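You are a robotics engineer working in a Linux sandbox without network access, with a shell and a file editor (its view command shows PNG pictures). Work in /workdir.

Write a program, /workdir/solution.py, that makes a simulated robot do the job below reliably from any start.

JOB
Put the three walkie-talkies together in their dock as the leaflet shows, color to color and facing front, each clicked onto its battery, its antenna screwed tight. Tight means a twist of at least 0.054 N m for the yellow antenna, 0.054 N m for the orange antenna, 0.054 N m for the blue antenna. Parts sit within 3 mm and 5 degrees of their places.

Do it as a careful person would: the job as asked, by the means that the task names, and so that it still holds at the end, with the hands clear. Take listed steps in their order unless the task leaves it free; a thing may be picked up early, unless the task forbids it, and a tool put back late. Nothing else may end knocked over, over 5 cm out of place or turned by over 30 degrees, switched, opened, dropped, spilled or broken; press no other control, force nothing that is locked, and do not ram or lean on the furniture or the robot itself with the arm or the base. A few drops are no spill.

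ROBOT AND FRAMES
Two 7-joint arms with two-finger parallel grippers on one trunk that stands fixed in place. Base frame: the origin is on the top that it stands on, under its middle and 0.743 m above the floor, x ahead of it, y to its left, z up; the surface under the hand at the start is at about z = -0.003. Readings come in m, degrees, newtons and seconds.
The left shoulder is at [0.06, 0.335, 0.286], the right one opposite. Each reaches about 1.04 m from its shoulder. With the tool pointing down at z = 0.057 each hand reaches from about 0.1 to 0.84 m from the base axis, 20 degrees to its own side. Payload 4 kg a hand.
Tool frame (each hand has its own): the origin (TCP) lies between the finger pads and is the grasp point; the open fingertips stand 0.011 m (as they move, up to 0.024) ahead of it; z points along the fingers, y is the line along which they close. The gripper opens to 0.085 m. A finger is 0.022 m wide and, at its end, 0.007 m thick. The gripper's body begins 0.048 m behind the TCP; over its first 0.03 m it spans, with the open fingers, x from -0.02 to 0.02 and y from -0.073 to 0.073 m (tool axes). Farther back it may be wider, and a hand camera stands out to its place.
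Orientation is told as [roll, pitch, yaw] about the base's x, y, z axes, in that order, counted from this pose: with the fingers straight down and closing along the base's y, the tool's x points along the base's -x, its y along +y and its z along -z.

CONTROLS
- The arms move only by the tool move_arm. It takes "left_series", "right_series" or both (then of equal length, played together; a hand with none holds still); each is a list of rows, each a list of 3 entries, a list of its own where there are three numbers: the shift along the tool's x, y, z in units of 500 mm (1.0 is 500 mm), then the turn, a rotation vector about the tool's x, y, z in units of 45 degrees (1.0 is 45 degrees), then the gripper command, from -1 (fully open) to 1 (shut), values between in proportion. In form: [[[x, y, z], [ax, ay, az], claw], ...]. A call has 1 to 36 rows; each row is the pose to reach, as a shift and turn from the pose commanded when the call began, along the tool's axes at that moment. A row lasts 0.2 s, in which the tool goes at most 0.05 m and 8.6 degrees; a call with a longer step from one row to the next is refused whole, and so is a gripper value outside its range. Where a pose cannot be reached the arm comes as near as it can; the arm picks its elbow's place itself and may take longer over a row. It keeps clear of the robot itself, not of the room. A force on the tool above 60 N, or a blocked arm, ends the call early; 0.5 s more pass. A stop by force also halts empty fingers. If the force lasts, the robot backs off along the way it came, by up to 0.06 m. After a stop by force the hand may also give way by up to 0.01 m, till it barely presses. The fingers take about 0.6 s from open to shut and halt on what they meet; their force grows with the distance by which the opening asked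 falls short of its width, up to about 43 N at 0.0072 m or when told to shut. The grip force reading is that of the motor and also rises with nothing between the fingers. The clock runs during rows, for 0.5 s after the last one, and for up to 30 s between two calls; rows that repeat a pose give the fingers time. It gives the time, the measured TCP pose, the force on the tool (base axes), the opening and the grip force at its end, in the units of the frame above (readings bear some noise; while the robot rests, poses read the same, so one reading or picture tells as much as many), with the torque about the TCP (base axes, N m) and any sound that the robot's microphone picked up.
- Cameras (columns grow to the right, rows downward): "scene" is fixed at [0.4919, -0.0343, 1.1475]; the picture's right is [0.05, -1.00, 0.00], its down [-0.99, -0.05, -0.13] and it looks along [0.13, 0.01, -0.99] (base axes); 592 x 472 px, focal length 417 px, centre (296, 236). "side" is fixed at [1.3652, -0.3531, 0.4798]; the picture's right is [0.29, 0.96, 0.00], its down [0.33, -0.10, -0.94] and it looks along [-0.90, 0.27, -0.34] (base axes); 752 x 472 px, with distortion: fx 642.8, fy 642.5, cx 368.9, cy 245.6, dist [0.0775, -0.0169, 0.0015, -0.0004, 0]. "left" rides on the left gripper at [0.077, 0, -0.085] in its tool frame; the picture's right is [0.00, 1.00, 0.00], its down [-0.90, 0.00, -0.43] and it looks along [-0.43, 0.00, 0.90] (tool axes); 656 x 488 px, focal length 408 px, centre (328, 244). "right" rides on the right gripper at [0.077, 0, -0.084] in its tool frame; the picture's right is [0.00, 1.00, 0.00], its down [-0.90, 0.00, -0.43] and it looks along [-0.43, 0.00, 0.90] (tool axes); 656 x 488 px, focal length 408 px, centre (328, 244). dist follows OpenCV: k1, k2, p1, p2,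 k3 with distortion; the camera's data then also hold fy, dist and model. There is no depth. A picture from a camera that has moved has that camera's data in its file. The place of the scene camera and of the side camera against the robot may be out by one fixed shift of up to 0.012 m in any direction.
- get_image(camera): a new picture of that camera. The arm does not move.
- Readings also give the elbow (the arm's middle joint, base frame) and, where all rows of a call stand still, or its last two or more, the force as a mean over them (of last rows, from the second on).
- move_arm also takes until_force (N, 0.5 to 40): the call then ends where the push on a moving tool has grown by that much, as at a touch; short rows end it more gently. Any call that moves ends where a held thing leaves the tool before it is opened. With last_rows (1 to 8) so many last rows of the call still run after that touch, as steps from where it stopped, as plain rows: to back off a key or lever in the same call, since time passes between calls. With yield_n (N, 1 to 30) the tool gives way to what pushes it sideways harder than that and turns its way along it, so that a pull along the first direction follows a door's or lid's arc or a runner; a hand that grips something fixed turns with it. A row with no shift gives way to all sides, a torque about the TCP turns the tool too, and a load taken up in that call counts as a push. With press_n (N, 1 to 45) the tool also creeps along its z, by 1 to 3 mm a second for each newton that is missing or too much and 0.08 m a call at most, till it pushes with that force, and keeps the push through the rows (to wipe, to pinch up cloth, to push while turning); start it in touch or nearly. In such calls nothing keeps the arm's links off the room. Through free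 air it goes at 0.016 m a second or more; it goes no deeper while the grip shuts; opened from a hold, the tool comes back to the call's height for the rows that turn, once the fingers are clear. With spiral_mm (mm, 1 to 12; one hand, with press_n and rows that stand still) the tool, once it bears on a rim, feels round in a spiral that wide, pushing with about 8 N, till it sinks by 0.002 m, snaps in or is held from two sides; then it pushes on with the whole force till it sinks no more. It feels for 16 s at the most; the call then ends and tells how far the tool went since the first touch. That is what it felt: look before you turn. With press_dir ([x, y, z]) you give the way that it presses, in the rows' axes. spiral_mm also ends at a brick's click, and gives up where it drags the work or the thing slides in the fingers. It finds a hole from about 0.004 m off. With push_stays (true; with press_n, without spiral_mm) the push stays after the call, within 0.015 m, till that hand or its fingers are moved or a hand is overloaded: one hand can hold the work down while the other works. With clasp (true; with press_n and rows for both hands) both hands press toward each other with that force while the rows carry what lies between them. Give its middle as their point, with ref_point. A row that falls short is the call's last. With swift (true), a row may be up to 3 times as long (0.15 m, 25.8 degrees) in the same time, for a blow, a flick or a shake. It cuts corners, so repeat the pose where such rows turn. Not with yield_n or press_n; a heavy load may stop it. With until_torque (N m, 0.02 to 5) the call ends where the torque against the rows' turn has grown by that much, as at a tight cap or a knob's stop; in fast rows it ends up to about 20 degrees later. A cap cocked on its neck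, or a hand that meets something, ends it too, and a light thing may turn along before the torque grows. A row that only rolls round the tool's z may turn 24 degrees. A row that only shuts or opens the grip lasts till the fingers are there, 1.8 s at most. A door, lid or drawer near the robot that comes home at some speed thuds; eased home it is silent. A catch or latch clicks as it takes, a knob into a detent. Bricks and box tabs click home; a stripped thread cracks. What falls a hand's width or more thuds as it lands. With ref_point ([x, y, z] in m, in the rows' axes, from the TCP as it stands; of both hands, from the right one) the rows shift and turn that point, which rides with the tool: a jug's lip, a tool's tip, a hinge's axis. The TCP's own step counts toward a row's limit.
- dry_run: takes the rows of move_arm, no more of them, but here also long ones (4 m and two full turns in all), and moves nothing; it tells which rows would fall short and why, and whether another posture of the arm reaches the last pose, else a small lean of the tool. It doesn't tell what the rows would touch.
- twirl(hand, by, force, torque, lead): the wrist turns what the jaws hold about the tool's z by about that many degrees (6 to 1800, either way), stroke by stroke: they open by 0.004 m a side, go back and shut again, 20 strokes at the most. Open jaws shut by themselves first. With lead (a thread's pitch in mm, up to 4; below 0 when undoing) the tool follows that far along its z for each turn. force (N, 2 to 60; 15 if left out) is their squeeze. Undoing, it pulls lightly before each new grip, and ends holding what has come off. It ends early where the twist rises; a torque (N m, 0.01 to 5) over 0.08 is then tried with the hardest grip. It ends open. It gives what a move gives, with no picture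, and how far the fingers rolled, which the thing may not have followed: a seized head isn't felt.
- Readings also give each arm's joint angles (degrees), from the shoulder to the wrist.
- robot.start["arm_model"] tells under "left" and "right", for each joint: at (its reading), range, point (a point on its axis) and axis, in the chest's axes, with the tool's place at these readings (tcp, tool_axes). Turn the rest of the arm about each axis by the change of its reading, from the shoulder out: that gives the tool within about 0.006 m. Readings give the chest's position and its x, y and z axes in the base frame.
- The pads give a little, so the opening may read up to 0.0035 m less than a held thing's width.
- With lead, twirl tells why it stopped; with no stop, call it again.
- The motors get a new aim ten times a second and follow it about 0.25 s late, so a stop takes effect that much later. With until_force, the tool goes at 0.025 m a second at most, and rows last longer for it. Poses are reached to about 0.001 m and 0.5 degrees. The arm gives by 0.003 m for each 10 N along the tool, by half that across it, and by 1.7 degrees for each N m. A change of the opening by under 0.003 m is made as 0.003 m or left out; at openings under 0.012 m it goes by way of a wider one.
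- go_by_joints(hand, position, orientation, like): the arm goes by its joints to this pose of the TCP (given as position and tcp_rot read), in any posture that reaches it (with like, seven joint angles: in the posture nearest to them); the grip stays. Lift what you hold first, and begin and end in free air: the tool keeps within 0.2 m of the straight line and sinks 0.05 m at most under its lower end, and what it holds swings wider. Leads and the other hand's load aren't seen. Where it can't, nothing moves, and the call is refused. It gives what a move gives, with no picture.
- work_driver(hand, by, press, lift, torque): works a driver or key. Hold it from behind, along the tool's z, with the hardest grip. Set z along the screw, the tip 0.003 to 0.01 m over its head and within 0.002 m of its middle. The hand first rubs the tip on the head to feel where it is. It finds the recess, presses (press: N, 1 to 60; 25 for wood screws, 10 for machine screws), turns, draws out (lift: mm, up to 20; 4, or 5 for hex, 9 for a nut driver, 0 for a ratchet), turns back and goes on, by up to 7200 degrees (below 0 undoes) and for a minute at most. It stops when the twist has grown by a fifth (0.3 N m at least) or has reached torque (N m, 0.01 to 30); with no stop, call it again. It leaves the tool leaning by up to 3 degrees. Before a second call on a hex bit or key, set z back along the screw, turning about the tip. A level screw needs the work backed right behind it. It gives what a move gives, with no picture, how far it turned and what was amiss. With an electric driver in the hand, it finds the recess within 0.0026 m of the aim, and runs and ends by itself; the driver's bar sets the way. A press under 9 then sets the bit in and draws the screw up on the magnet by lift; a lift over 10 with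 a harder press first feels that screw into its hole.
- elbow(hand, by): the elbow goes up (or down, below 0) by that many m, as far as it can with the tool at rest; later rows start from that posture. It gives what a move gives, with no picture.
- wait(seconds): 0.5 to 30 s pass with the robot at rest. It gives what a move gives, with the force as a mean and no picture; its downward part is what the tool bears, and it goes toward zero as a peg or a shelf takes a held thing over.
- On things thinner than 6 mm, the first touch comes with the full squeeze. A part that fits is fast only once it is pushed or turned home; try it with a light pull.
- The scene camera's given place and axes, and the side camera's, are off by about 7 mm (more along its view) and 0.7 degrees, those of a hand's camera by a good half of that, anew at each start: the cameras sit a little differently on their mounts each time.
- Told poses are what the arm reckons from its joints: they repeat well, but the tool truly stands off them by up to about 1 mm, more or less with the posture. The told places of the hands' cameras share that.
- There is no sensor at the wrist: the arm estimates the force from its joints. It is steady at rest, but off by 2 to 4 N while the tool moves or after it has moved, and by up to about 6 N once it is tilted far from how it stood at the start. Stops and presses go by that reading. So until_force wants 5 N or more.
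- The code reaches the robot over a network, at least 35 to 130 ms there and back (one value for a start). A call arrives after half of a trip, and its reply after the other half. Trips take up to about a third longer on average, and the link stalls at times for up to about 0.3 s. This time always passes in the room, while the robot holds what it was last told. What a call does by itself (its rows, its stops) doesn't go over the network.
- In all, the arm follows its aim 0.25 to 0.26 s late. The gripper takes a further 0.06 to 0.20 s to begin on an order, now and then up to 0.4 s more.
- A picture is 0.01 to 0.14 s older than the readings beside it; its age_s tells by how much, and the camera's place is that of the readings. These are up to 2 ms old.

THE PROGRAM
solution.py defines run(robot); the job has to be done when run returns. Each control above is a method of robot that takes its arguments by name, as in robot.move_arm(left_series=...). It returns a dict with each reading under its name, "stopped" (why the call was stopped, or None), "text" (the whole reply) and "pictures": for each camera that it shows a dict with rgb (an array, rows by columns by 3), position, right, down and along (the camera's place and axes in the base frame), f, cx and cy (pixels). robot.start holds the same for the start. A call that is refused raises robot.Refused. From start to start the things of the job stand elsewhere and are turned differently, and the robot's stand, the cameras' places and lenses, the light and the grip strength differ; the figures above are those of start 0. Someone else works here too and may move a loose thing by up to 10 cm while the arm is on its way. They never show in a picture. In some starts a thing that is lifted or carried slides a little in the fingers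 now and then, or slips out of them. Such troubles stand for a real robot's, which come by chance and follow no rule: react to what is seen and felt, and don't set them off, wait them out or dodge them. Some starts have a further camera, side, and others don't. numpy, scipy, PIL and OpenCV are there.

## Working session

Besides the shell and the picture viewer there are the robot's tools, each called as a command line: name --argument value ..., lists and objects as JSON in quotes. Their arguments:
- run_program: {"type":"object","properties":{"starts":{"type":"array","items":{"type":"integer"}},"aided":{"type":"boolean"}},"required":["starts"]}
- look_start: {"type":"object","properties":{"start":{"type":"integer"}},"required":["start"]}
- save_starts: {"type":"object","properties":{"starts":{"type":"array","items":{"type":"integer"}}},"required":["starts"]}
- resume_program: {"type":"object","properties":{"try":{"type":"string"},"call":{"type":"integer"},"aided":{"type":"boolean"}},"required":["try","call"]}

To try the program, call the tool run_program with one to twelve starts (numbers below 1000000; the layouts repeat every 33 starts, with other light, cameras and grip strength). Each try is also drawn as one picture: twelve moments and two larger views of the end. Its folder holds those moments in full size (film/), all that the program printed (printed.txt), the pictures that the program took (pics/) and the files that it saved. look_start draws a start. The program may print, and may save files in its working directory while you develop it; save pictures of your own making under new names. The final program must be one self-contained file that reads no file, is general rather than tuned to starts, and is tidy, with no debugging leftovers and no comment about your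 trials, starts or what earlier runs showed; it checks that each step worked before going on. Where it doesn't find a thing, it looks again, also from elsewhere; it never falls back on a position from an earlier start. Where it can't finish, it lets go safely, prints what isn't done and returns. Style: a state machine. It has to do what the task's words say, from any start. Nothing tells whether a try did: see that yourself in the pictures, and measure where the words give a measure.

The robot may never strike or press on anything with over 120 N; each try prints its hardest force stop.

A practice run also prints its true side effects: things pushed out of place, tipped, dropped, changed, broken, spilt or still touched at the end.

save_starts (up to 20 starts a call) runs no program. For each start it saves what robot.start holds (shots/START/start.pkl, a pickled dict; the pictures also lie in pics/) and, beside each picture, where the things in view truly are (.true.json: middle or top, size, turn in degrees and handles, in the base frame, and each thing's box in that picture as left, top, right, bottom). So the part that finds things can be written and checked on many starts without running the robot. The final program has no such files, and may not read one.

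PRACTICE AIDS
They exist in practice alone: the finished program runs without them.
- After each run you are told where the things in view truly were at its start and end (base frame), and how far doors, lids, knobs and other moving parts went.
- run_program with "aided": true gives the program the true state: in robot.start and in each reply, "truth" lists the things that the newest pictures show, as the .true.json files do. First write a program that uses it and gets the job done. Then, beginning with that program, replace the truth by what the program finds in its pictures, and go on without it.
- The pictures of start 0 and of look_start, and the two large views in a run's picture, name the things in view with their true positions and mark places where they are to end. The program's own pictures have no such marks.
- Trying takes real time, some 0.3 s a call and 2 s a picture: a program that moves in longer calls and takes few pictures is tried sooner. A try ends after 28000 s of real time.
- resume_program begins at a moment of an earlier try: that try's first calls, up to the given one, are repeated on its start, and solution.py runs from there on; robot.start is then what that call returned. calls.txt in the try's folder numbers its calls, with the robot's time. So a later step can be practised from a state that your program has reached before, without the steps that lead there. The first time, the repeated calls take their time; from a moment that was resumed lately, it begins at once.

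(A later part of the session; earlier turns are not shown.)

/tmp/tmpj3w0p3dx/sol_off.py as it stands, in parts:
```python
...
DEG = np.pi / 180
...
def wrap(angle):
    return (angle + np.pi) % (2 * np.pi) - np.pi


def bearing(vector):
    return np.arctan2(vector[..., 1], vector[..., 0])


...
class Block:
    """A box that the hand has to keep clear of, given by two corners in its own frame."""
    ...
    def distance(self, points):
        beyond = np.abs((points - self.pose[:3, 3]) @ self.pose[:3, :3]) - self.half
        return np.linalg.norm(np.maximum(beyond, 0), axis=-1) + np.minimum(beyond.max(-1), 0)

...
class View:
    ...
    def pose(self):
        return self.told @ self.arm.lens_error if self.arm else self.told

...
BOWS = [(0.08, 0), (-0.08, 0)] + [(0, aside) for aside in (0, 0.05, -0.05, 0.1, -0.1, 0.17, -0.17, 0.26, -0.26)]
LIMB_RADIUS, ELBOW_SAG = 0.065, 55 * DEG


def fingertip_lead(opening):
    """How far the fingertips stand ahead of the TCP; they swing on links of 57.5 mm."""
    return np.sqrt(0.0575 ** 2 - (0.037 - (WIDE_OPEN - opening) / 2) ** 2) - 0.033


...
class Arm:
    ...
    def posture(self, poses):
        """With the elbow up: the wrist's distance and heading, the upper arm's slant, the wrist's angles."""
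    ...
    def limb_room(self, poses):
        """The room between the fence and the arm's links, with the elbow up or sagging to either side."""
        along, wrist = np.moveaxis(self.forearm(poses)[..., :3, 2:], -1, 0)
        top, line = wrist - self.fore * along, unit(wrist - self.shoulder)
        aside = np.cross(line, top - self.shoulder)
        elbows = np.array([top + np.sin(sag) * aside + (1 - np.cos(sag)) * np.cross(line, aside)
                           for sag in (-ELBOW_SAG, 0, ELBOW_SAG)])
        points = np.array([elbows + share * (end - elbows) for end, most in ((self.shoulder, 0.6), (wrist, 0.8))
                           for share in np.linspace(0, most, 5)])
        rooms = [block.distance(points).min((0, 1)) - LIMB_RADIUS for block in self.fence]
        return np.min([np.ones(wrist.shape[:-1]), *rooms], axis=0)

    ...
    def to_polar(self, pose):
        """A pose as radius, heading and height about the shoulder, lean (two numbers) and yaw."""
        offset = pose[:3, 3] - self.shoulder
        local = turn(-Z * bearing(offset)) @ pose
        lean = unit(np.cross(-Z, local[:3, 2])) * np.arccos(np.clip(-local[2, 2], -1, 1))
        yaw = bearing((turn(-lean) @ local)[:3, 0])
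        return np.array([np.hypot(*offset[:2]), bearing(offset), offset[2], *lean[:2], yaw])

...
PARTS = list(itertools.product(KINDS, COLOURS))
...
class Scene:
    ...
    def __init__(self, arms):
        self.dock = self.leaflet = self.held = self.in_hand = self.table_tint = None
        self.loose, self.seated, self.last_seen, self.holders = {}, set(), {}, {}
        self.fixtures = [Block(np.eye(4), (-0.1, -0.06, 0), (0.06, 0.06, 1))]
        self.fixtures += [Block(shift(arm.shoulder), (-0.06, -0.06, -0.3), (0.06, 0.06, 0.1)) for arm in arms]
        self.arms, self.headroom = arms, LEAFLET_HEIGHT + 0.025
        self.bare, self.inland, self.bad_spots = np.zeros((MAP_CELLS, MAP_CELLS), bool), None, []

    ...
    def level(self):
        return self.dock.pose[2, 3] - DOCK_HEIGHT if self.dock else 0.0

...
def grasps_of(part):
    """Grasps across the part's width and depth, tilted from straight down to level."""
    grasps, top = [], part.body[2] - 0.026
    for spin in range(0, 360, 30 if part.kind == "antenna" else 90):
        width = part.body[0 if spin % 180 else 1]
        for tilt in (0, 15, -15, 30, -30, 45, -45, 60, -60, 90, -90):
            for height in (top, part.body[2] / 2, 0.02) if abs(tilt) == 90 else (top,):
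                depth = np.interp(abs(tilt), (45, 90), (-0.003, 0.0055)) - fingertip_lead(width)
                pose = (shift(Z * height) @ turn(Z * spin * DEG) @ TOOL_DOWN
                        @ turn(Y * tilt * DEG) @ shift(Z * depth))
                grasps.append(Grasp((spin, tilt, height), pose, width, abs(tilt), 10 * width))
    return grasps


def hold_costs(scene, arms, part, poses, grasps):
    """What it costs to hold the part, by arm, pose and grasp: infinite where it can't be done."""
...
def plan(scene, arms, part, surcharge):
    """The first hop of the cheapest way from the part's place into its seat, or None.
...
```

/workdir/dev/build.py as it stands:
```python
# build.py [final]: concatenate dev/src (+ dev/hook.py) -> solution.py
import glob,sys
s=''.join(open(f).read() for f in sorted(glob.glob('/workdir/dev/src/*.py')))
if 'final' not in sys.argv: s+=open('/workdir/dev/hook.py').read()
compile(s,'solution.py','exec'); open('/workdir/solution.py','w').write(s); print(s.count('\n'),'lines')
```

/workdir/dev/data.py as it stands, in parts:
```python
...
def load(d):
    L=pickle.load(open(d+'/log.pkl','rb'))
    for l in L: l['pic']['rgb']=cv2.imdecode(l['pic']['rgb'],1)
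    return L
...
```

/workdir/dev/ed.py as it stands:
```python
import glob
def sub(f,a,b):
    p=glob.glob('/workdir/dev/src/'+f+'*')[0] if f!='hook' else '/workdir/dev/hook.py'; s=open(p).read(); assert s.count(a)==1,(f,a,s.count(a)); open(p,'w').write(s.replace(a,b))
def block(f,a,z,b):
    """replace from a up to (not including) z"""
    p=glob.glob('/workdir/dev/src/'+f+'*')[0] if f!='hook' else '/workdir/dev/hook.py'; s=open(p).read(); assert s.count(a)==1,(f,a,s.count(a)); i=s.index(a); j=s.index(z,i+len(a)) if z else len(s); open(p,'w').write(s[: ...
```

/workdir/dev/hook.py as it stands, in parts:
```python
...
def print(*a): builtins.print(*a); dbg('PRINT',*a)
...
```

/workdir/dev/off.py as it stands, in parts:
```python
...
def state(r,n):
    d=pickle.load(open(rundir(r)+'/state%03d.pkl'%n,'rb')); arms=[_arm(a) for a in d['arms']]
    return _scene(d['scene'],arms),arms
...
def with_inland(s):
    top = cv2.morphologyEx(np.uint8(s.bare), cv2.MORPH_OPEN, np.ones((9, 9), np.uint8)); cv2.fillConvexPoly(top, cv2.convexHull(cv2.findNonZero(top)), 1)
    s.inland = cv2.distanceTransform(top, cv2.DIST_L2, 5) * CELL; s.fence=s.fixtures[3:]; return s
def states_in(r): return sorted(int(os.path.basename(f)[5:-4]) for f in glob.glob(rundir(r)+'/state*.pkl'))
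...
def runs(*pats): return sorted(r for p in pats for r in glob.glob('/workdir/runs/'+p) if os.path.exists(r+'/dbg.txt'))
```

View /workdir/dev/m.png

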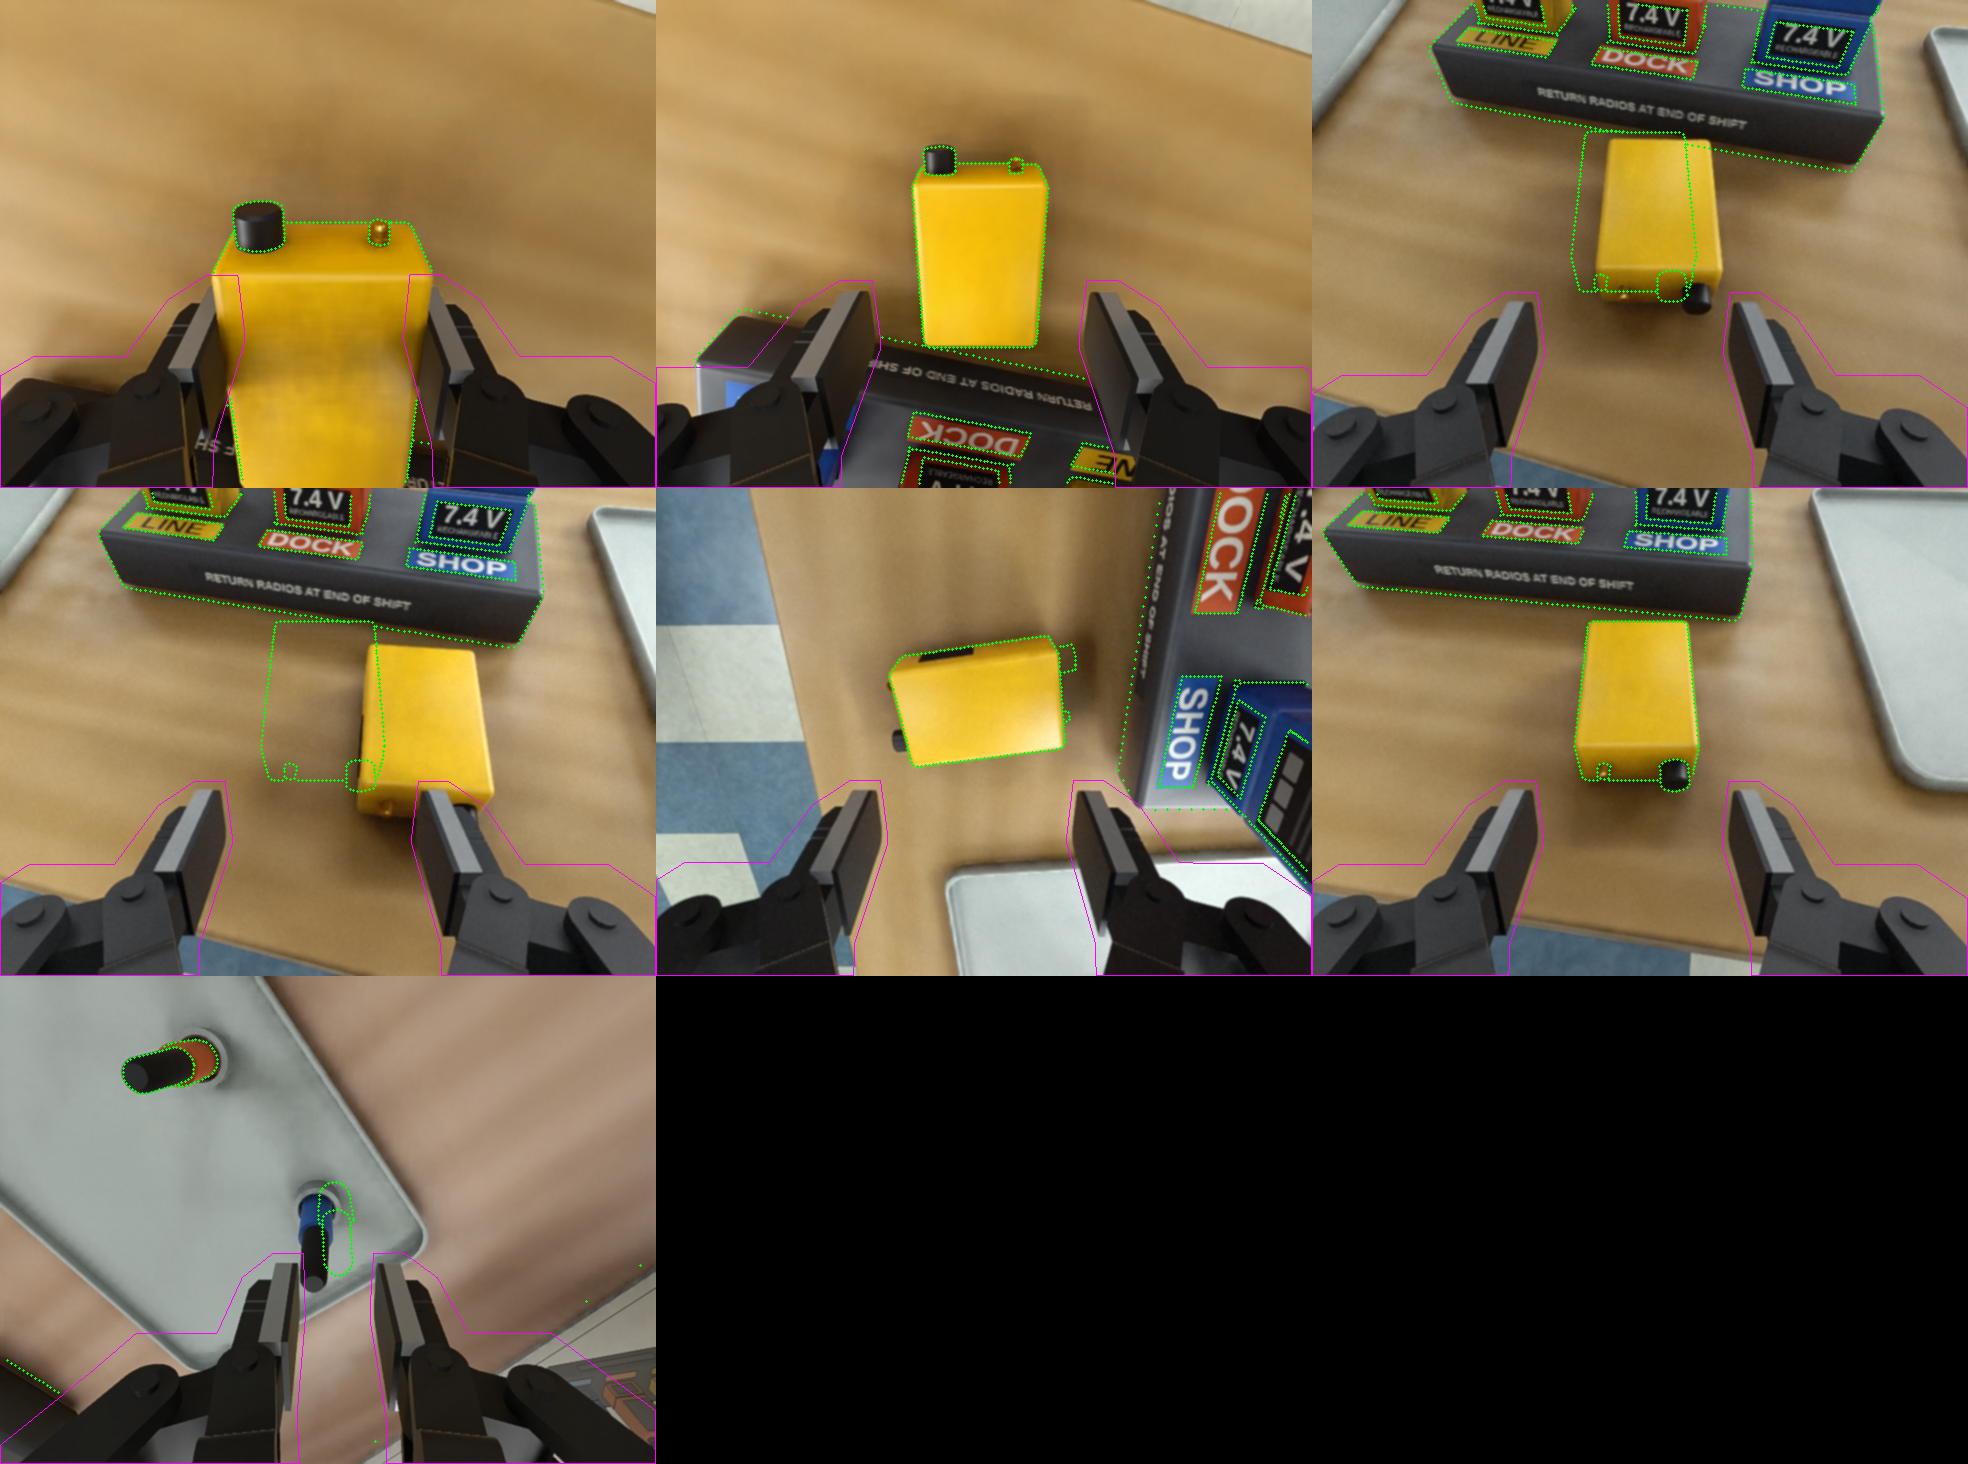

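```bash
cd /workdir; cat /tmp/pl.py; ls runs | grep -E "start(6|32|15|48)$"; cat runs/020_start32/printed.txt; echo; cat runs/020_start6/printed.txt; python3 - <<'EOF'
import json,glob,cv2,numpy as np
ims=[]
for s in (32,6,15):
    T={}
    for f in glob.glob(f'/workdir/shots/{s}/pics/*.true.json'):
        d=json.load(open(f)); 
        for t in (d if isinstance(d,list) else d.get('things',[])): T[t['name']]=t
    print(s)
    for n,t in T.items(): print('  ',n,t.get('centre'),t.get('yaw'),t.get('tilt'))
    ims.append(cv2.resize(cv2.imread(glob.glob(f'/workdir/shots/{s}/pics/*scene.png')[0]),(592,472)))
cv2.imwrite('/workdir/dev/m.png',np.hstack(ims))
EOF
```

```text
from off import *
import time,re
# compare plans with the limb check against those logged
for r in sorted(glob.glob("/workdir/runs/020_*"))[:4]+glob.glob("/workdir/runs/019_start1[01]"):
    n=states_in(r); 
    for k in n:
        s,arms=state(r,k)
        if len(s.loose)==9: break
    with_inland(s); out=[]; t=time.time()
    for key in PARTS:
        if key not in s.loose: out.append('-'); continue
        res=[]
        for f in (s.fixtures[3:],[]):
            for a in arms: a.fence=f
            h=plan(s,arms,s.loose[key],lambda a,g:0); res.append(h.cost if h else 99)
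        out.append('%.1f'%res[0]+('(%.1f)'%res[1] if abs(res[0]-res[1])>.1 else ''))
        s.seated.add(key); del s.loose[key]
    print(r[-11:],*out,'%.0fs'%(time.time()-t),flush=True)
013_start32
013_start6
020_start32
020_start6
021_start15
022_start48
insert: the yellow radio slipped out of the grasp
choose: no hand can get at the orange radio
choose: no hand can get at the orange radio
choose: no hand can get at the orange radio
The yellow antenna holds a twist of 0.19 N m.
The blue antenna holds a twist of 0.14 N m.
Not done: orange radio, orange antenna.
sim 643 real 639 cpu 37

pick: the left hand finds no way to the blue radio
pick: the left hand finds no way to the blue radio
pick: the right hand finds no way to the blue radio
pick: the right hand finds no way to the blue radio
pick: the right hand finds no way to the blue radio
pick: the left hand finds no way to the blue radio
pick: the right hand finds no way to the blue radio
pick: the right hand finds no way to the blue radio
pick: the right hand finds no way to the blue radio
pick: the left hand finds no way to the blue radio
screw: the antenna is not between the fingers
screw: the yellow antenna is not in its seat
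The orange antenna holds a twist of 0.22 N m.
search: the dock is not where it was
search: the dock is not where it was
The yellow antenna is nowhere to be seen.
Not done: blue radio, yellow antenna, blue antenna.
sim 1006 real 856 cpu 80
32
   yellow battery [0.275, -0.185, 0.03] 15.0 0
   orange battery [0.224, -0.1, 0.03] -112.0 0
   blue battery [0.274, -0.253, 0.03] 128.0 0
   yellow walkie-talkie [0.84, 0.023, 0.013] -84.0 90
   yellow antenna [0.219, -0.287, 0.034] 15.0 0
   orange walkie-talkie [0.883, -0.082, 0.013] 84.0 90
   orange antenna [0.197, -0.205, 0.034] 15.0 0
   blue walkie-talkie [0.835, -0.16, 0.043] -1.0 0
   blue antenna [0.175, -0.123, 0.034] 15.0 0
   walkie-talkie leaflet [0.309, 0.141, 0.126] 19.0 0
   walkie-talkie dock [0.529, -0.11, 0.014] 6.0 0
   battery tray [0.241, -0.194, 0.001] 15.0 0
6
   yellow battery [0.372, 0.258, 0.029] -154.0 0
   orange battery [0.357, 0.188, 0.029] 173.0 0
   blue battery [0.365, 0.372, 0.029] -56.0 0
   yellow walkie-talkie [-0.145, 0.13, 0.042] -175.0 0
   yellow antenna [0.456, 0.348, 0.034] 173.0 0
   orange walkie-talkie [-0.212, 0.21, 0.042] -175.0 0
   orange antenna [0.446, 0.263, 0.034] 173.0 0
   blue walkie-talkie [-0.148, 0.293, 0.012] -129.0 90
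   blue antenna [0.436, 0.179, 0.034] 173.0 0
   walkie-talkie leaflet [0.326, -0.127, 0.125] -179.0 0
   battery tray [0.402, 0.268, 0.0] 173.0 0
   walkie-talkie dock [0.076, 0.18, 0.013] -177.0 0
15
   yellow battery [0.99, -0.514, 0.033] 145.0 0
   orange battery [0.922, -0.504, 0.033] 86.0 0
   blue battery [1.091, -0.516, 0.033] 86.0 0
   yellow walkie-talkie [0.951, -0.042, 0.046] 78.0 0
   yellow antenna [1.086, -0.596, 0.038] 86.0 0
   orange walkie-talkie [1.057, -0.016, 0.016] 46.0 90
   orange antenna [1.001, -0.59, 0.038] 86.0 0
   blue walkie-talkie [1.117, -0.078, 0.046] 78.0 0
   blue antenna [0.916, -0.584, 0.038] 86.0 0
   walkie-talkie leaflet [0.669, -0.576, 0.129] 87.0 0
```

View /workdir/dev/m.png

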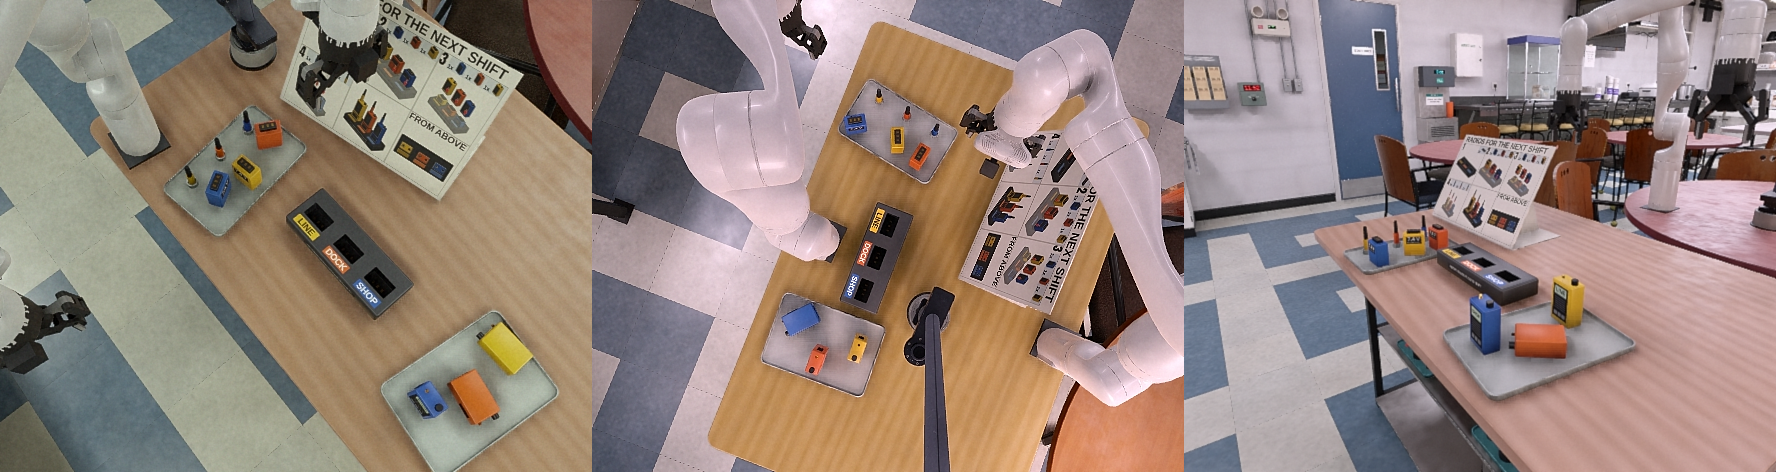

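```bash
cd /workdir && grep -n -E "==|plan|PRINT" runs/020_start32/dbg.txt | sed -n 20,70p | cut -c1-150; grep -n -E "PICK|plan.*blue radio|NO TRAVEL|PRINT" runs/020_start6/dbg.txt | cut -c1-170 | head -70; ls runs/020_start32/state* runs/020_start6/state* | xargs -n1 basename | tr '\n' ' '
```

```text
83:115  plan 0.6s blue battery ('1.32', 'left', (90, 15), False)
84:115 == PICK battery yellow
92:126 == INSERT battery yellow
103:136 == CHECK battery yellow
107:138 == CHOOSE battery yellow
108:138  plan 0.6s blue battery ('1.31', 'left', (90, 15), False)
109:138 == PICK battery blue
117:149 == INSERT battery blue
128:160 == CHECK battery blue
132:162 == CHOOSE battery blue
133:162  plan 0.8s yellow radio ('5.20', 'left', (270, -30), False)
134:162  plan 0.8s orange radio None
135:162  plan 0.6s blue radio ('4.02', 'right', (180, 30), False)
136:162 == PICK radio blue
146:188 == INSERT radio blue
157:196 == CLICK radio blue
170:208 == CHECK radio blue
174:210 == CHOOSE radio blue
175:210  plan 0.8s yellow radio ('5.70', 'left', (270, -30), False)
176:210  plan 0.8s orange radio None
177:210 == PICK radio yellow
187:237 == INSERT radio yellow
190:245 PRINT insert: the yellow radio slipped out of the grasp
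191:245 == RECOVER radio yellow
192:245 == CHOOSE radio yellow
193:245 == SEARCH radio yellow
197:249 == CHOOSE radio yellow
198:249  plan 0.7s yellow radio ('5.86', 'left', (90, 60), (array([610. ,  20. ,  -7.1]), 1))
199:249  plan 0.7s orange radio None
200:249 == PICK radio yellow
208:264 == SET_DOWN radio yellow
219:276 == CHOOSE radio yellow
220:276  plan 0.5s yellow radio ('0.91', 'right', (180, 0), False)
221:276  plan 0.7s orange radio None
222:276 == PICK radio yellow
232:301 == INSERT radio yellow
243:310 == CLICK radio yellow
255:320 == CHECK radio yellow
259:321 == CHOOSE radio yellow
260:321  plan 0.7s orange radio None
261:321 PRINT choose: no hand can get at the orange radio
262:321 == RECOVER radio orange
263:321 == CHOOSE radio orange
264:321 == SEARCH radio orange
268:326 == CHOOSE radio orange
269:326  plan 0.7s orange radio None
270:326 PRINT choose: no hand can get at the orange radio
271:326 == RECOVER radio orange
272:326 == CHOOSE radio orange
273:326 == SEARCH radio orange
277:331 == CHOOSE radio orange
71:148 == PICK battery orange
99:189 == PICK battery yellow
138:238 == PICK battery blue
159:260 == PICK battery blue
189:305  plan 0.6s blue radio ('7.68', 'left', (90, 60), (array([-330. ,  115. ,   -9.2]), 1))
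190:305 == PICK radio yellow
229:344  plan 0.6s blue radio ('7.66', 'left', (90, 60), (array([-330. ,  125. ,   -9.2]), 1))
230:344 == PICK radio orange
266:379  plan 0.7s blue radio ('7.64', 'left', (90, 60), (array([-330. ,  135. ,   -9.2]), 1))
267:379 == PICK radio blue
270:391  NO TRAVEL left [-192.7  327.9   90. ] [390.7 166.5  34.   14.8  56.7  14. ] 0.1s
271:391 PRINT pick: the left hand finds no way to the blue radio
274:391  plan 0.7s blue radio ('8.74', 'left', (90, 60), (array([-330. ,  135. ,   -9.2]), 1))
275:391 == PICK radio blue
276:391  NO TRAVEL left [-192.7  327.9   90. ] [390.7 166.5  34.   14.8  56.7  14. ] 0.1s
277:391 PRINT pick: the left hand finds no way to the blue radio
280:391  plan 0.7s blue radio ('10.00', 'right', (90, 90), (array([89. , 60. ,  6.8]), 0))
281:391 == PICK radio blue
283:395  NO TRAVEL right [-157.4  299.6   96.4] [681.2 109.3  60.9  -0.   74.4 -31.9] 0.1s
284:395 PRINT pick: the right hand finds no way to the blue radio
287:395  plan 0.7s blue radio ('9.93', 'right', (90, 90), (array([189. ,  70. ,   6.8]), 0))
288:395 == PICK radio blue
289:395  NO TRAVEL right [-145.7  290.2   96.4] [668.8 108.6  58.7  -0.   71.7 -32.6] 0.1s
290:395 PRINT pick: the right hand finds no way to the blue radio
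293:395  plan 0.7s blue radio ('10.34', 'right', (90, 90), (array([189. ,  70. ,   6.8]), 0))
294:395 == PICK radio blue
295:395  NO TRAVEL right [-129.4  277.    96.4] [651.5 107.6  55.8  -0.   68.3 -33.6] 0.1s
296:395 PRINT pick: the right hand finds no way to the blue radio
299:395  plan 0.7s blue radio ('10.84', 'left', (90, 60), (array([-330. ,  135. ,   -9.2]), 1))
300:395 == PICK radio blue
302:398  NO TRAVEL left [-192.7  327.9   90. ] [390.7 166.5  34.   14.8  56.7  14. ] 0.1s
303:398 PRINT pick: the left hand finds no way to the blue radio
306:398  plan 0.7s blue radio ('11.49', 'right', (270, -90), (array([194.5,  90.5,   6.8]), 0))
307:398 == PICK radio blue
309:401  NO TRAVEL right [-145.7  290.2   96.4] [668.8 108.6  58.7  -0.   71.7 147.4] 0.1s
310:401 PRINT pick: the right hand finds no way to the blue radio
313:401  plan 0.7s blue radio ('11.41', 'right', (270, -90), (array([189. ,  70. ,   6.8]), 0))
314:401 == PICK radio blue
315:401  NO TRAVEL right [-129.4  277.    96.4] [651.5 107.6  55.8  -0.   68.3 146.4] 0.1s
316:401 PRINT pick: the right hand finds no way to the blue radio
319:401  plan 0.7s blue radio ('11.88', 'right', (270, -90), (array([194.5,  90.5,   6.8]), 0))
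320:401 == PICK radio blue
321:401  NO TRAVEL right [-157.4  299.6   96.4] [681.2 109.3  60.9  -0.   74.4 148.1] 0.1s
322:401 PRINT pick: the right hand finds no way to the blue radio
325:401  plan 0.7s blue radio ('12.44', 'left', (90, 60), (array([-330. ,  135. ,   -9.2]), 1))
326:401 == PICK radio blue
328:404  NO TRAVEL left [-192.7  327.9   90. ] [390.7 166.5  34.   14.8  56.7  14. ] 0.1s
329:404 PRINT pick: the left hand finds no way to the blue radio
334:404 == PICK antenna yellow
364:439 PRINT screw: the antenna is not between the fingers
373:444 PRINT screw: the yellow antenna is not in its seat
385:452 == PICK antenna orange
465:586 PRINT The orange antenna holds a twist of 0.22 N m.
480:607 PRINT search: the dock is not where it was
569:842 PRINT search: the dock is not where it was
641:999 PRINT The yellow antenna is nowhere to be seen.
647:1006 PRINT Not done: blue radio, yellow antenna, blue antenna.
state059.pkl state062.pkl state079.pkl state096.pkl state113.pkl state145.pkl state158.pkl state161.pkl state176.pkl state207.pkl state210.pkl state213.pkl state281.pkl state353.pkl state059.pkl state069.pkl state073.pkl state093.pkl state110.pkl state123.pkl state138.pkl state160.pkl state190.pkl state218.pkl state221.pkl state223.pkl state225.pkl state227.pkl state229.pkl state253.pkl state257.pkl state263.pkl state328.pkl state397.pkl state491.pkl state519.pkl 
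```

```bash
cd /workdir && cat > /tmp/e.py <<'EOF'
from ed import *
sub('60','''tilted from straight down to level."""''','''coming from over its top, its side or its foot."""''')
sub('60','''        for tilt in (0, 15, -15, 30, -30, 45, -45, 60, -60, 90, -90):
            for height in (top, part.body[2] / 2, 0.02) if abs(tilt) == 90 else (top,):
                depth = np.interp(abs(tilt), (45, 90), (-0.003, 0.0055)) - fingertip_lead(width)
''','''        for tilt in (0, 15, -15, 30, -30, 45, -45, 60, -60, 90, -90, 120, -120):
            for height in {90: (top, part.body[2] / 2, 0.02), 120: (0.026,)}.get(abs(tilt), (top,)):
                depth = np.interp(abs(tilt), (45, 90, 135), (-0.003, 0.0055, -0.003)) - fingertip_lead(width)
''')
sub('40','''        return np.array([np.hypot(*offset[:2]), bearing(offset), offset[2], *lean[:2], yaw])''',
'''        wrist = self.posture(pose).heading
        return np.array([np.hypot(*offset[:2]), wrist + wrap(bearing(offset) - wrist), offset[2], *lean[:2], yaw])''')
EOF
dev/py /tmp/e.py; cat > /tmp/p2.py <<'EOF'
from off import *
for r,n,key in (('020_start32',207,('radio','orange')),('020_start6',218,('radio','blue'))):
    s,arms=state(r,n); with_inland(s); p=s.loose[key]; print(r,p.pose[:3],sep='\n')
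    G=grasps_of(p); c=hold_costs(s,arms,p,p.pose[None],G)
    for a,ca in zip(arms,c):
        for g,x in zip(G,ca[0]):
            if np.isfinite(x): print('  ',a.side,g.name,'%.2f'%x,np.array(a.posture(p.pose@g.pose))*[1e3,57,57,57,57,57])
    h=plan(s,arms,p,lambda a,g:0); print(h and (h.cost,h.arm.side,h.grasp.name,h.stop))
EOF
dev/py /tmp/p2.py
```

```text
Traceback (most recent call last):
  File "/tmp/p2.py", line 3, in <module>
    s,arms=state(r,n); with_inland(s); p=s.loose[key]; print(r,p.pose[:3],sep='\n')
                                         ~~~~~~~^^^^^
KeyError: ('radio', 'orange')
```

```bash
cd /workdir && sed -i "s/'020_start32',207/'020_start32',176/" /tmp/p2.py && dev/py /tmp/p2.py
```

```text
020_start32
[[ 0.11  0.    0.99  0.84]
 [ 0.99 -0.   -0.11 -0.08]
 [ 0.    1.   -0.    0.01]]
   right (90, 120, 0.026) 0.71 [696.59  23.07  72.56 -20.48  44.38  40.96]
   right (270, -120, 0.026) 0.93 [ 696.59   23.07   72.56  -20.48   44.38 -138.11]
(np.float64(9.156120100445168), 'right', (90, 120, 0.026), array([[ 0.87, -0.  ,  0.5 ,  0.49],
       [ 0.5 ,  0.  , -0.87, -0.2 ],
       [ 0.  ,  1.  ,  0.  ,  0.01],
       [ 0.  ,  0.  ,  0.  ,  1.  ]]))
020_start6
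[[-0.63 -0.   -0.78 -0.11]
 [-0.78  0.    0.63  0.26]
 [-0.    1.   -0.    0.01]]
   left (90, 60, np.float64(0.05600000000000001)) 1.22 [352.8  168.07  40.97  19.93  42.53   9.42]
   left (270, -60, np.float64(0.05600000000000001)) 2.57 [ 352.8   168.07   40.97   19.93   42.53 -169.65]
   right (90, 90, np.float64(0.05600000000000001)) 0.17 [672.44 108.74  64.99  -0.    66.1  -31.76]
   right (90, 90, np.float64(0.041)) 0.07 [659.8  108.05  62.97  -0.    63.41 -32.45]
   right (90, 90, 0.02) 0.01 [642.26 107.04  60.43  -0.    60.02 -33.45]
   right (90, 120, 0.026) 0.42 [515.62  97.26  50.92  56.45  24.16 -93.16]
   right (270, -90, np.float64(0.05600000000000001)) 0.42 [672.44 108.74  64.99  -0.    66.1  147.31]
   right (270, -90, np.float64(0.041)) 0.32 [659.8  108.05  62.97  -0.    63.41 146.63]
   right (270, -90, 0.02) 0.24 [642.26 107.04  60.43  -0.    60.02 145.62]
(np.float64(7.1414987947937565), 'left', (90, 60, np.float64(0.05600000000000001)), array([[-0.87,  0.5 ,  0.  , -0.33],
       [-0.5 , -0.87,  0.  ,  0.13],
       [ 0.  ,  0.  ,  1.  , -0.01],
       [ 0.  ,  0.  ,  0.  ,  1.  ]]))
```

```bash
cd /workdir && cat > /tmp/e.py <<'EOF'
from ed import *
sub('40','''LIMB_RADIUS, ELBOW_SAG = 0.065, 55 * DEG
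''','''LIMB_RADIUS, ELBOW_SAG = 0.065, 55 * DEG
TRUNK = Block(np.eye(4), (-0.1, -0.06, 0), (0.06, 0.06, 1))
''')
sub('40','''        """The room between the fence and the arm's links, with the elbow up or sagging to either side."""''',
'''        """The links' room from the trunk, and from the fence even if the elbow sags to either side."""''')
sub('40','''        return np.min([np.ones(wrist.shape[:-1]), *rooms], axis=0)''','''        return np.min([TRUNK.distance(points[:, 1]).min(0), *rooms], axis=0)''')
sub('50','''        self.fixtures = [Block(np.eye(4), (-0.1, -0.06, 0), (0.06, 0.06, 1))]
''','''        self.fixtures = [TRUNK]
''')
EOF
dev/py /tmp/e.py; dev/py /tmp/p2.py | tail -9; cat > /tmp/pl.py <<'EOF'
from off import *
import time,re
for r in runs(*sys.argv[1:]):
    n=states_in(r); 
    for k in n:
        s,arms=state(r,k)
        if len(s.loose)==9: break
    with_inland(s); out=[]; t=time.time()
    for key in PARTS:
        if key not in s.loose: out.append('-'); continue
        h=plan(s,arms,s.loose[key],lambda a,g:0)
        out.append('%.1f/%d'%(h.cost,h.grasp.tilt) if h else 'NONE')
        s.seated.add(key); del s.loose[key]
    print(r[-11:],*out,'%.0fs'%(time.time()-t),flush=True)
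EOF
cat dev/py; dev/py /tmp/pl.py '023_*'
```

```text
[[-0.63 -0.   -0.78 -0.11]
 [-0.78  0.    0.63  0.26]
 [-0.    1.   -0.    0.01]]
   left (90, 60, np.float64(0.05600000000000001)) 1.22 [352.8  168.07  40.97  19.93  42.53   9.42]
   left (270, -60, np.float64(0.05600000000000001)) 2.57 [ 352.8   168.07   40.97   19.93   42.53 -169.65]
(np.float64(8.399705685697171), 'left', (90, 60, np.float64(0.05600000000000001)), array([[ 0.5 , -0.87,  0.  , -0.17],
       [ 0.87,  0.5 ,  0.  ,  0.01],
       [ 0.  ,  0.  ,  1.  , -0.01],
       [ 0.  ,  0.  ,  0.  ,  1.  ]]))
#!/bin/bash
cd /workdir; OMP_NUM_THREADS=1 PYTHONPATH=/workdir/dev:$PYTHONPATH exec python3 "$@"
23_start132 0.3/0 0.3/0 1.1/0 8.3/90 6.4/45 0.4/0 1.5/15 0.4/0 0.2/0 15s
23_start136 0.3/0 0.3/0 0.3/0 0.3/0 0.3/0 0.3/0 0.9/0 0.2/0 0.2/0 15s
23_start140 0.3/0 0.3/0 1.1/0 0.4/0 0.4/0 0.3/0 0.2/0 0.3/0 0.2/0 15s
23_start142 0.3/0 0.3/0 0.3/0 0.4/0 0.3/0 0.3/0 0.2/0 0.2/0 0.3/0 14s
23_start145 0.3/0 0.3/0 0.9/0 0.4/0 0.4/0 0.3/0 1.3/15 0.2/0 0.2/0 15s
23_start152 0.3/0 0.3/0 1.1/15 0.3/0 5.2/45 0.3/0 1.3/15 0.6/0 0.2/0 15s
23_start153 0.3/0 0.3/0 0.3/0 8.6/90 6.0/45 0.4/0 0.4/0 0.4/0 0.3/0 13s
23_start156 0.4/0 0.3/0 0.5/0 6.9/60 0.4/0 6.0/45 0.2/0 0.4/0 0.2/0 15s
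23_start157 0.4/0 0.3/0 1.1/15 8.5/90 8.1/90 0.3/0 1.4/15 1.0/0 0.2/0 15s
23_start158 0.3/0 0.3/0 0.3/0 0.3/0 9.6/90 6.1/60 0.2/0 0.2/0 0.2/0 14s
23_start159 0.3/0 0.4/0 1.2/15 0.3/0 8.9/90 0.3/0 0.2/0 1.3/15 1.0/0 14s
23_start163 0.3/0 0.3/0 0.3/0 0.3/0 6.5/45 5.6/30 0.6/0 0.2/0 0.2/0 14s
```

```bash
cd /workdir && python3 dev/build.py
```

```text
1835 lines
```

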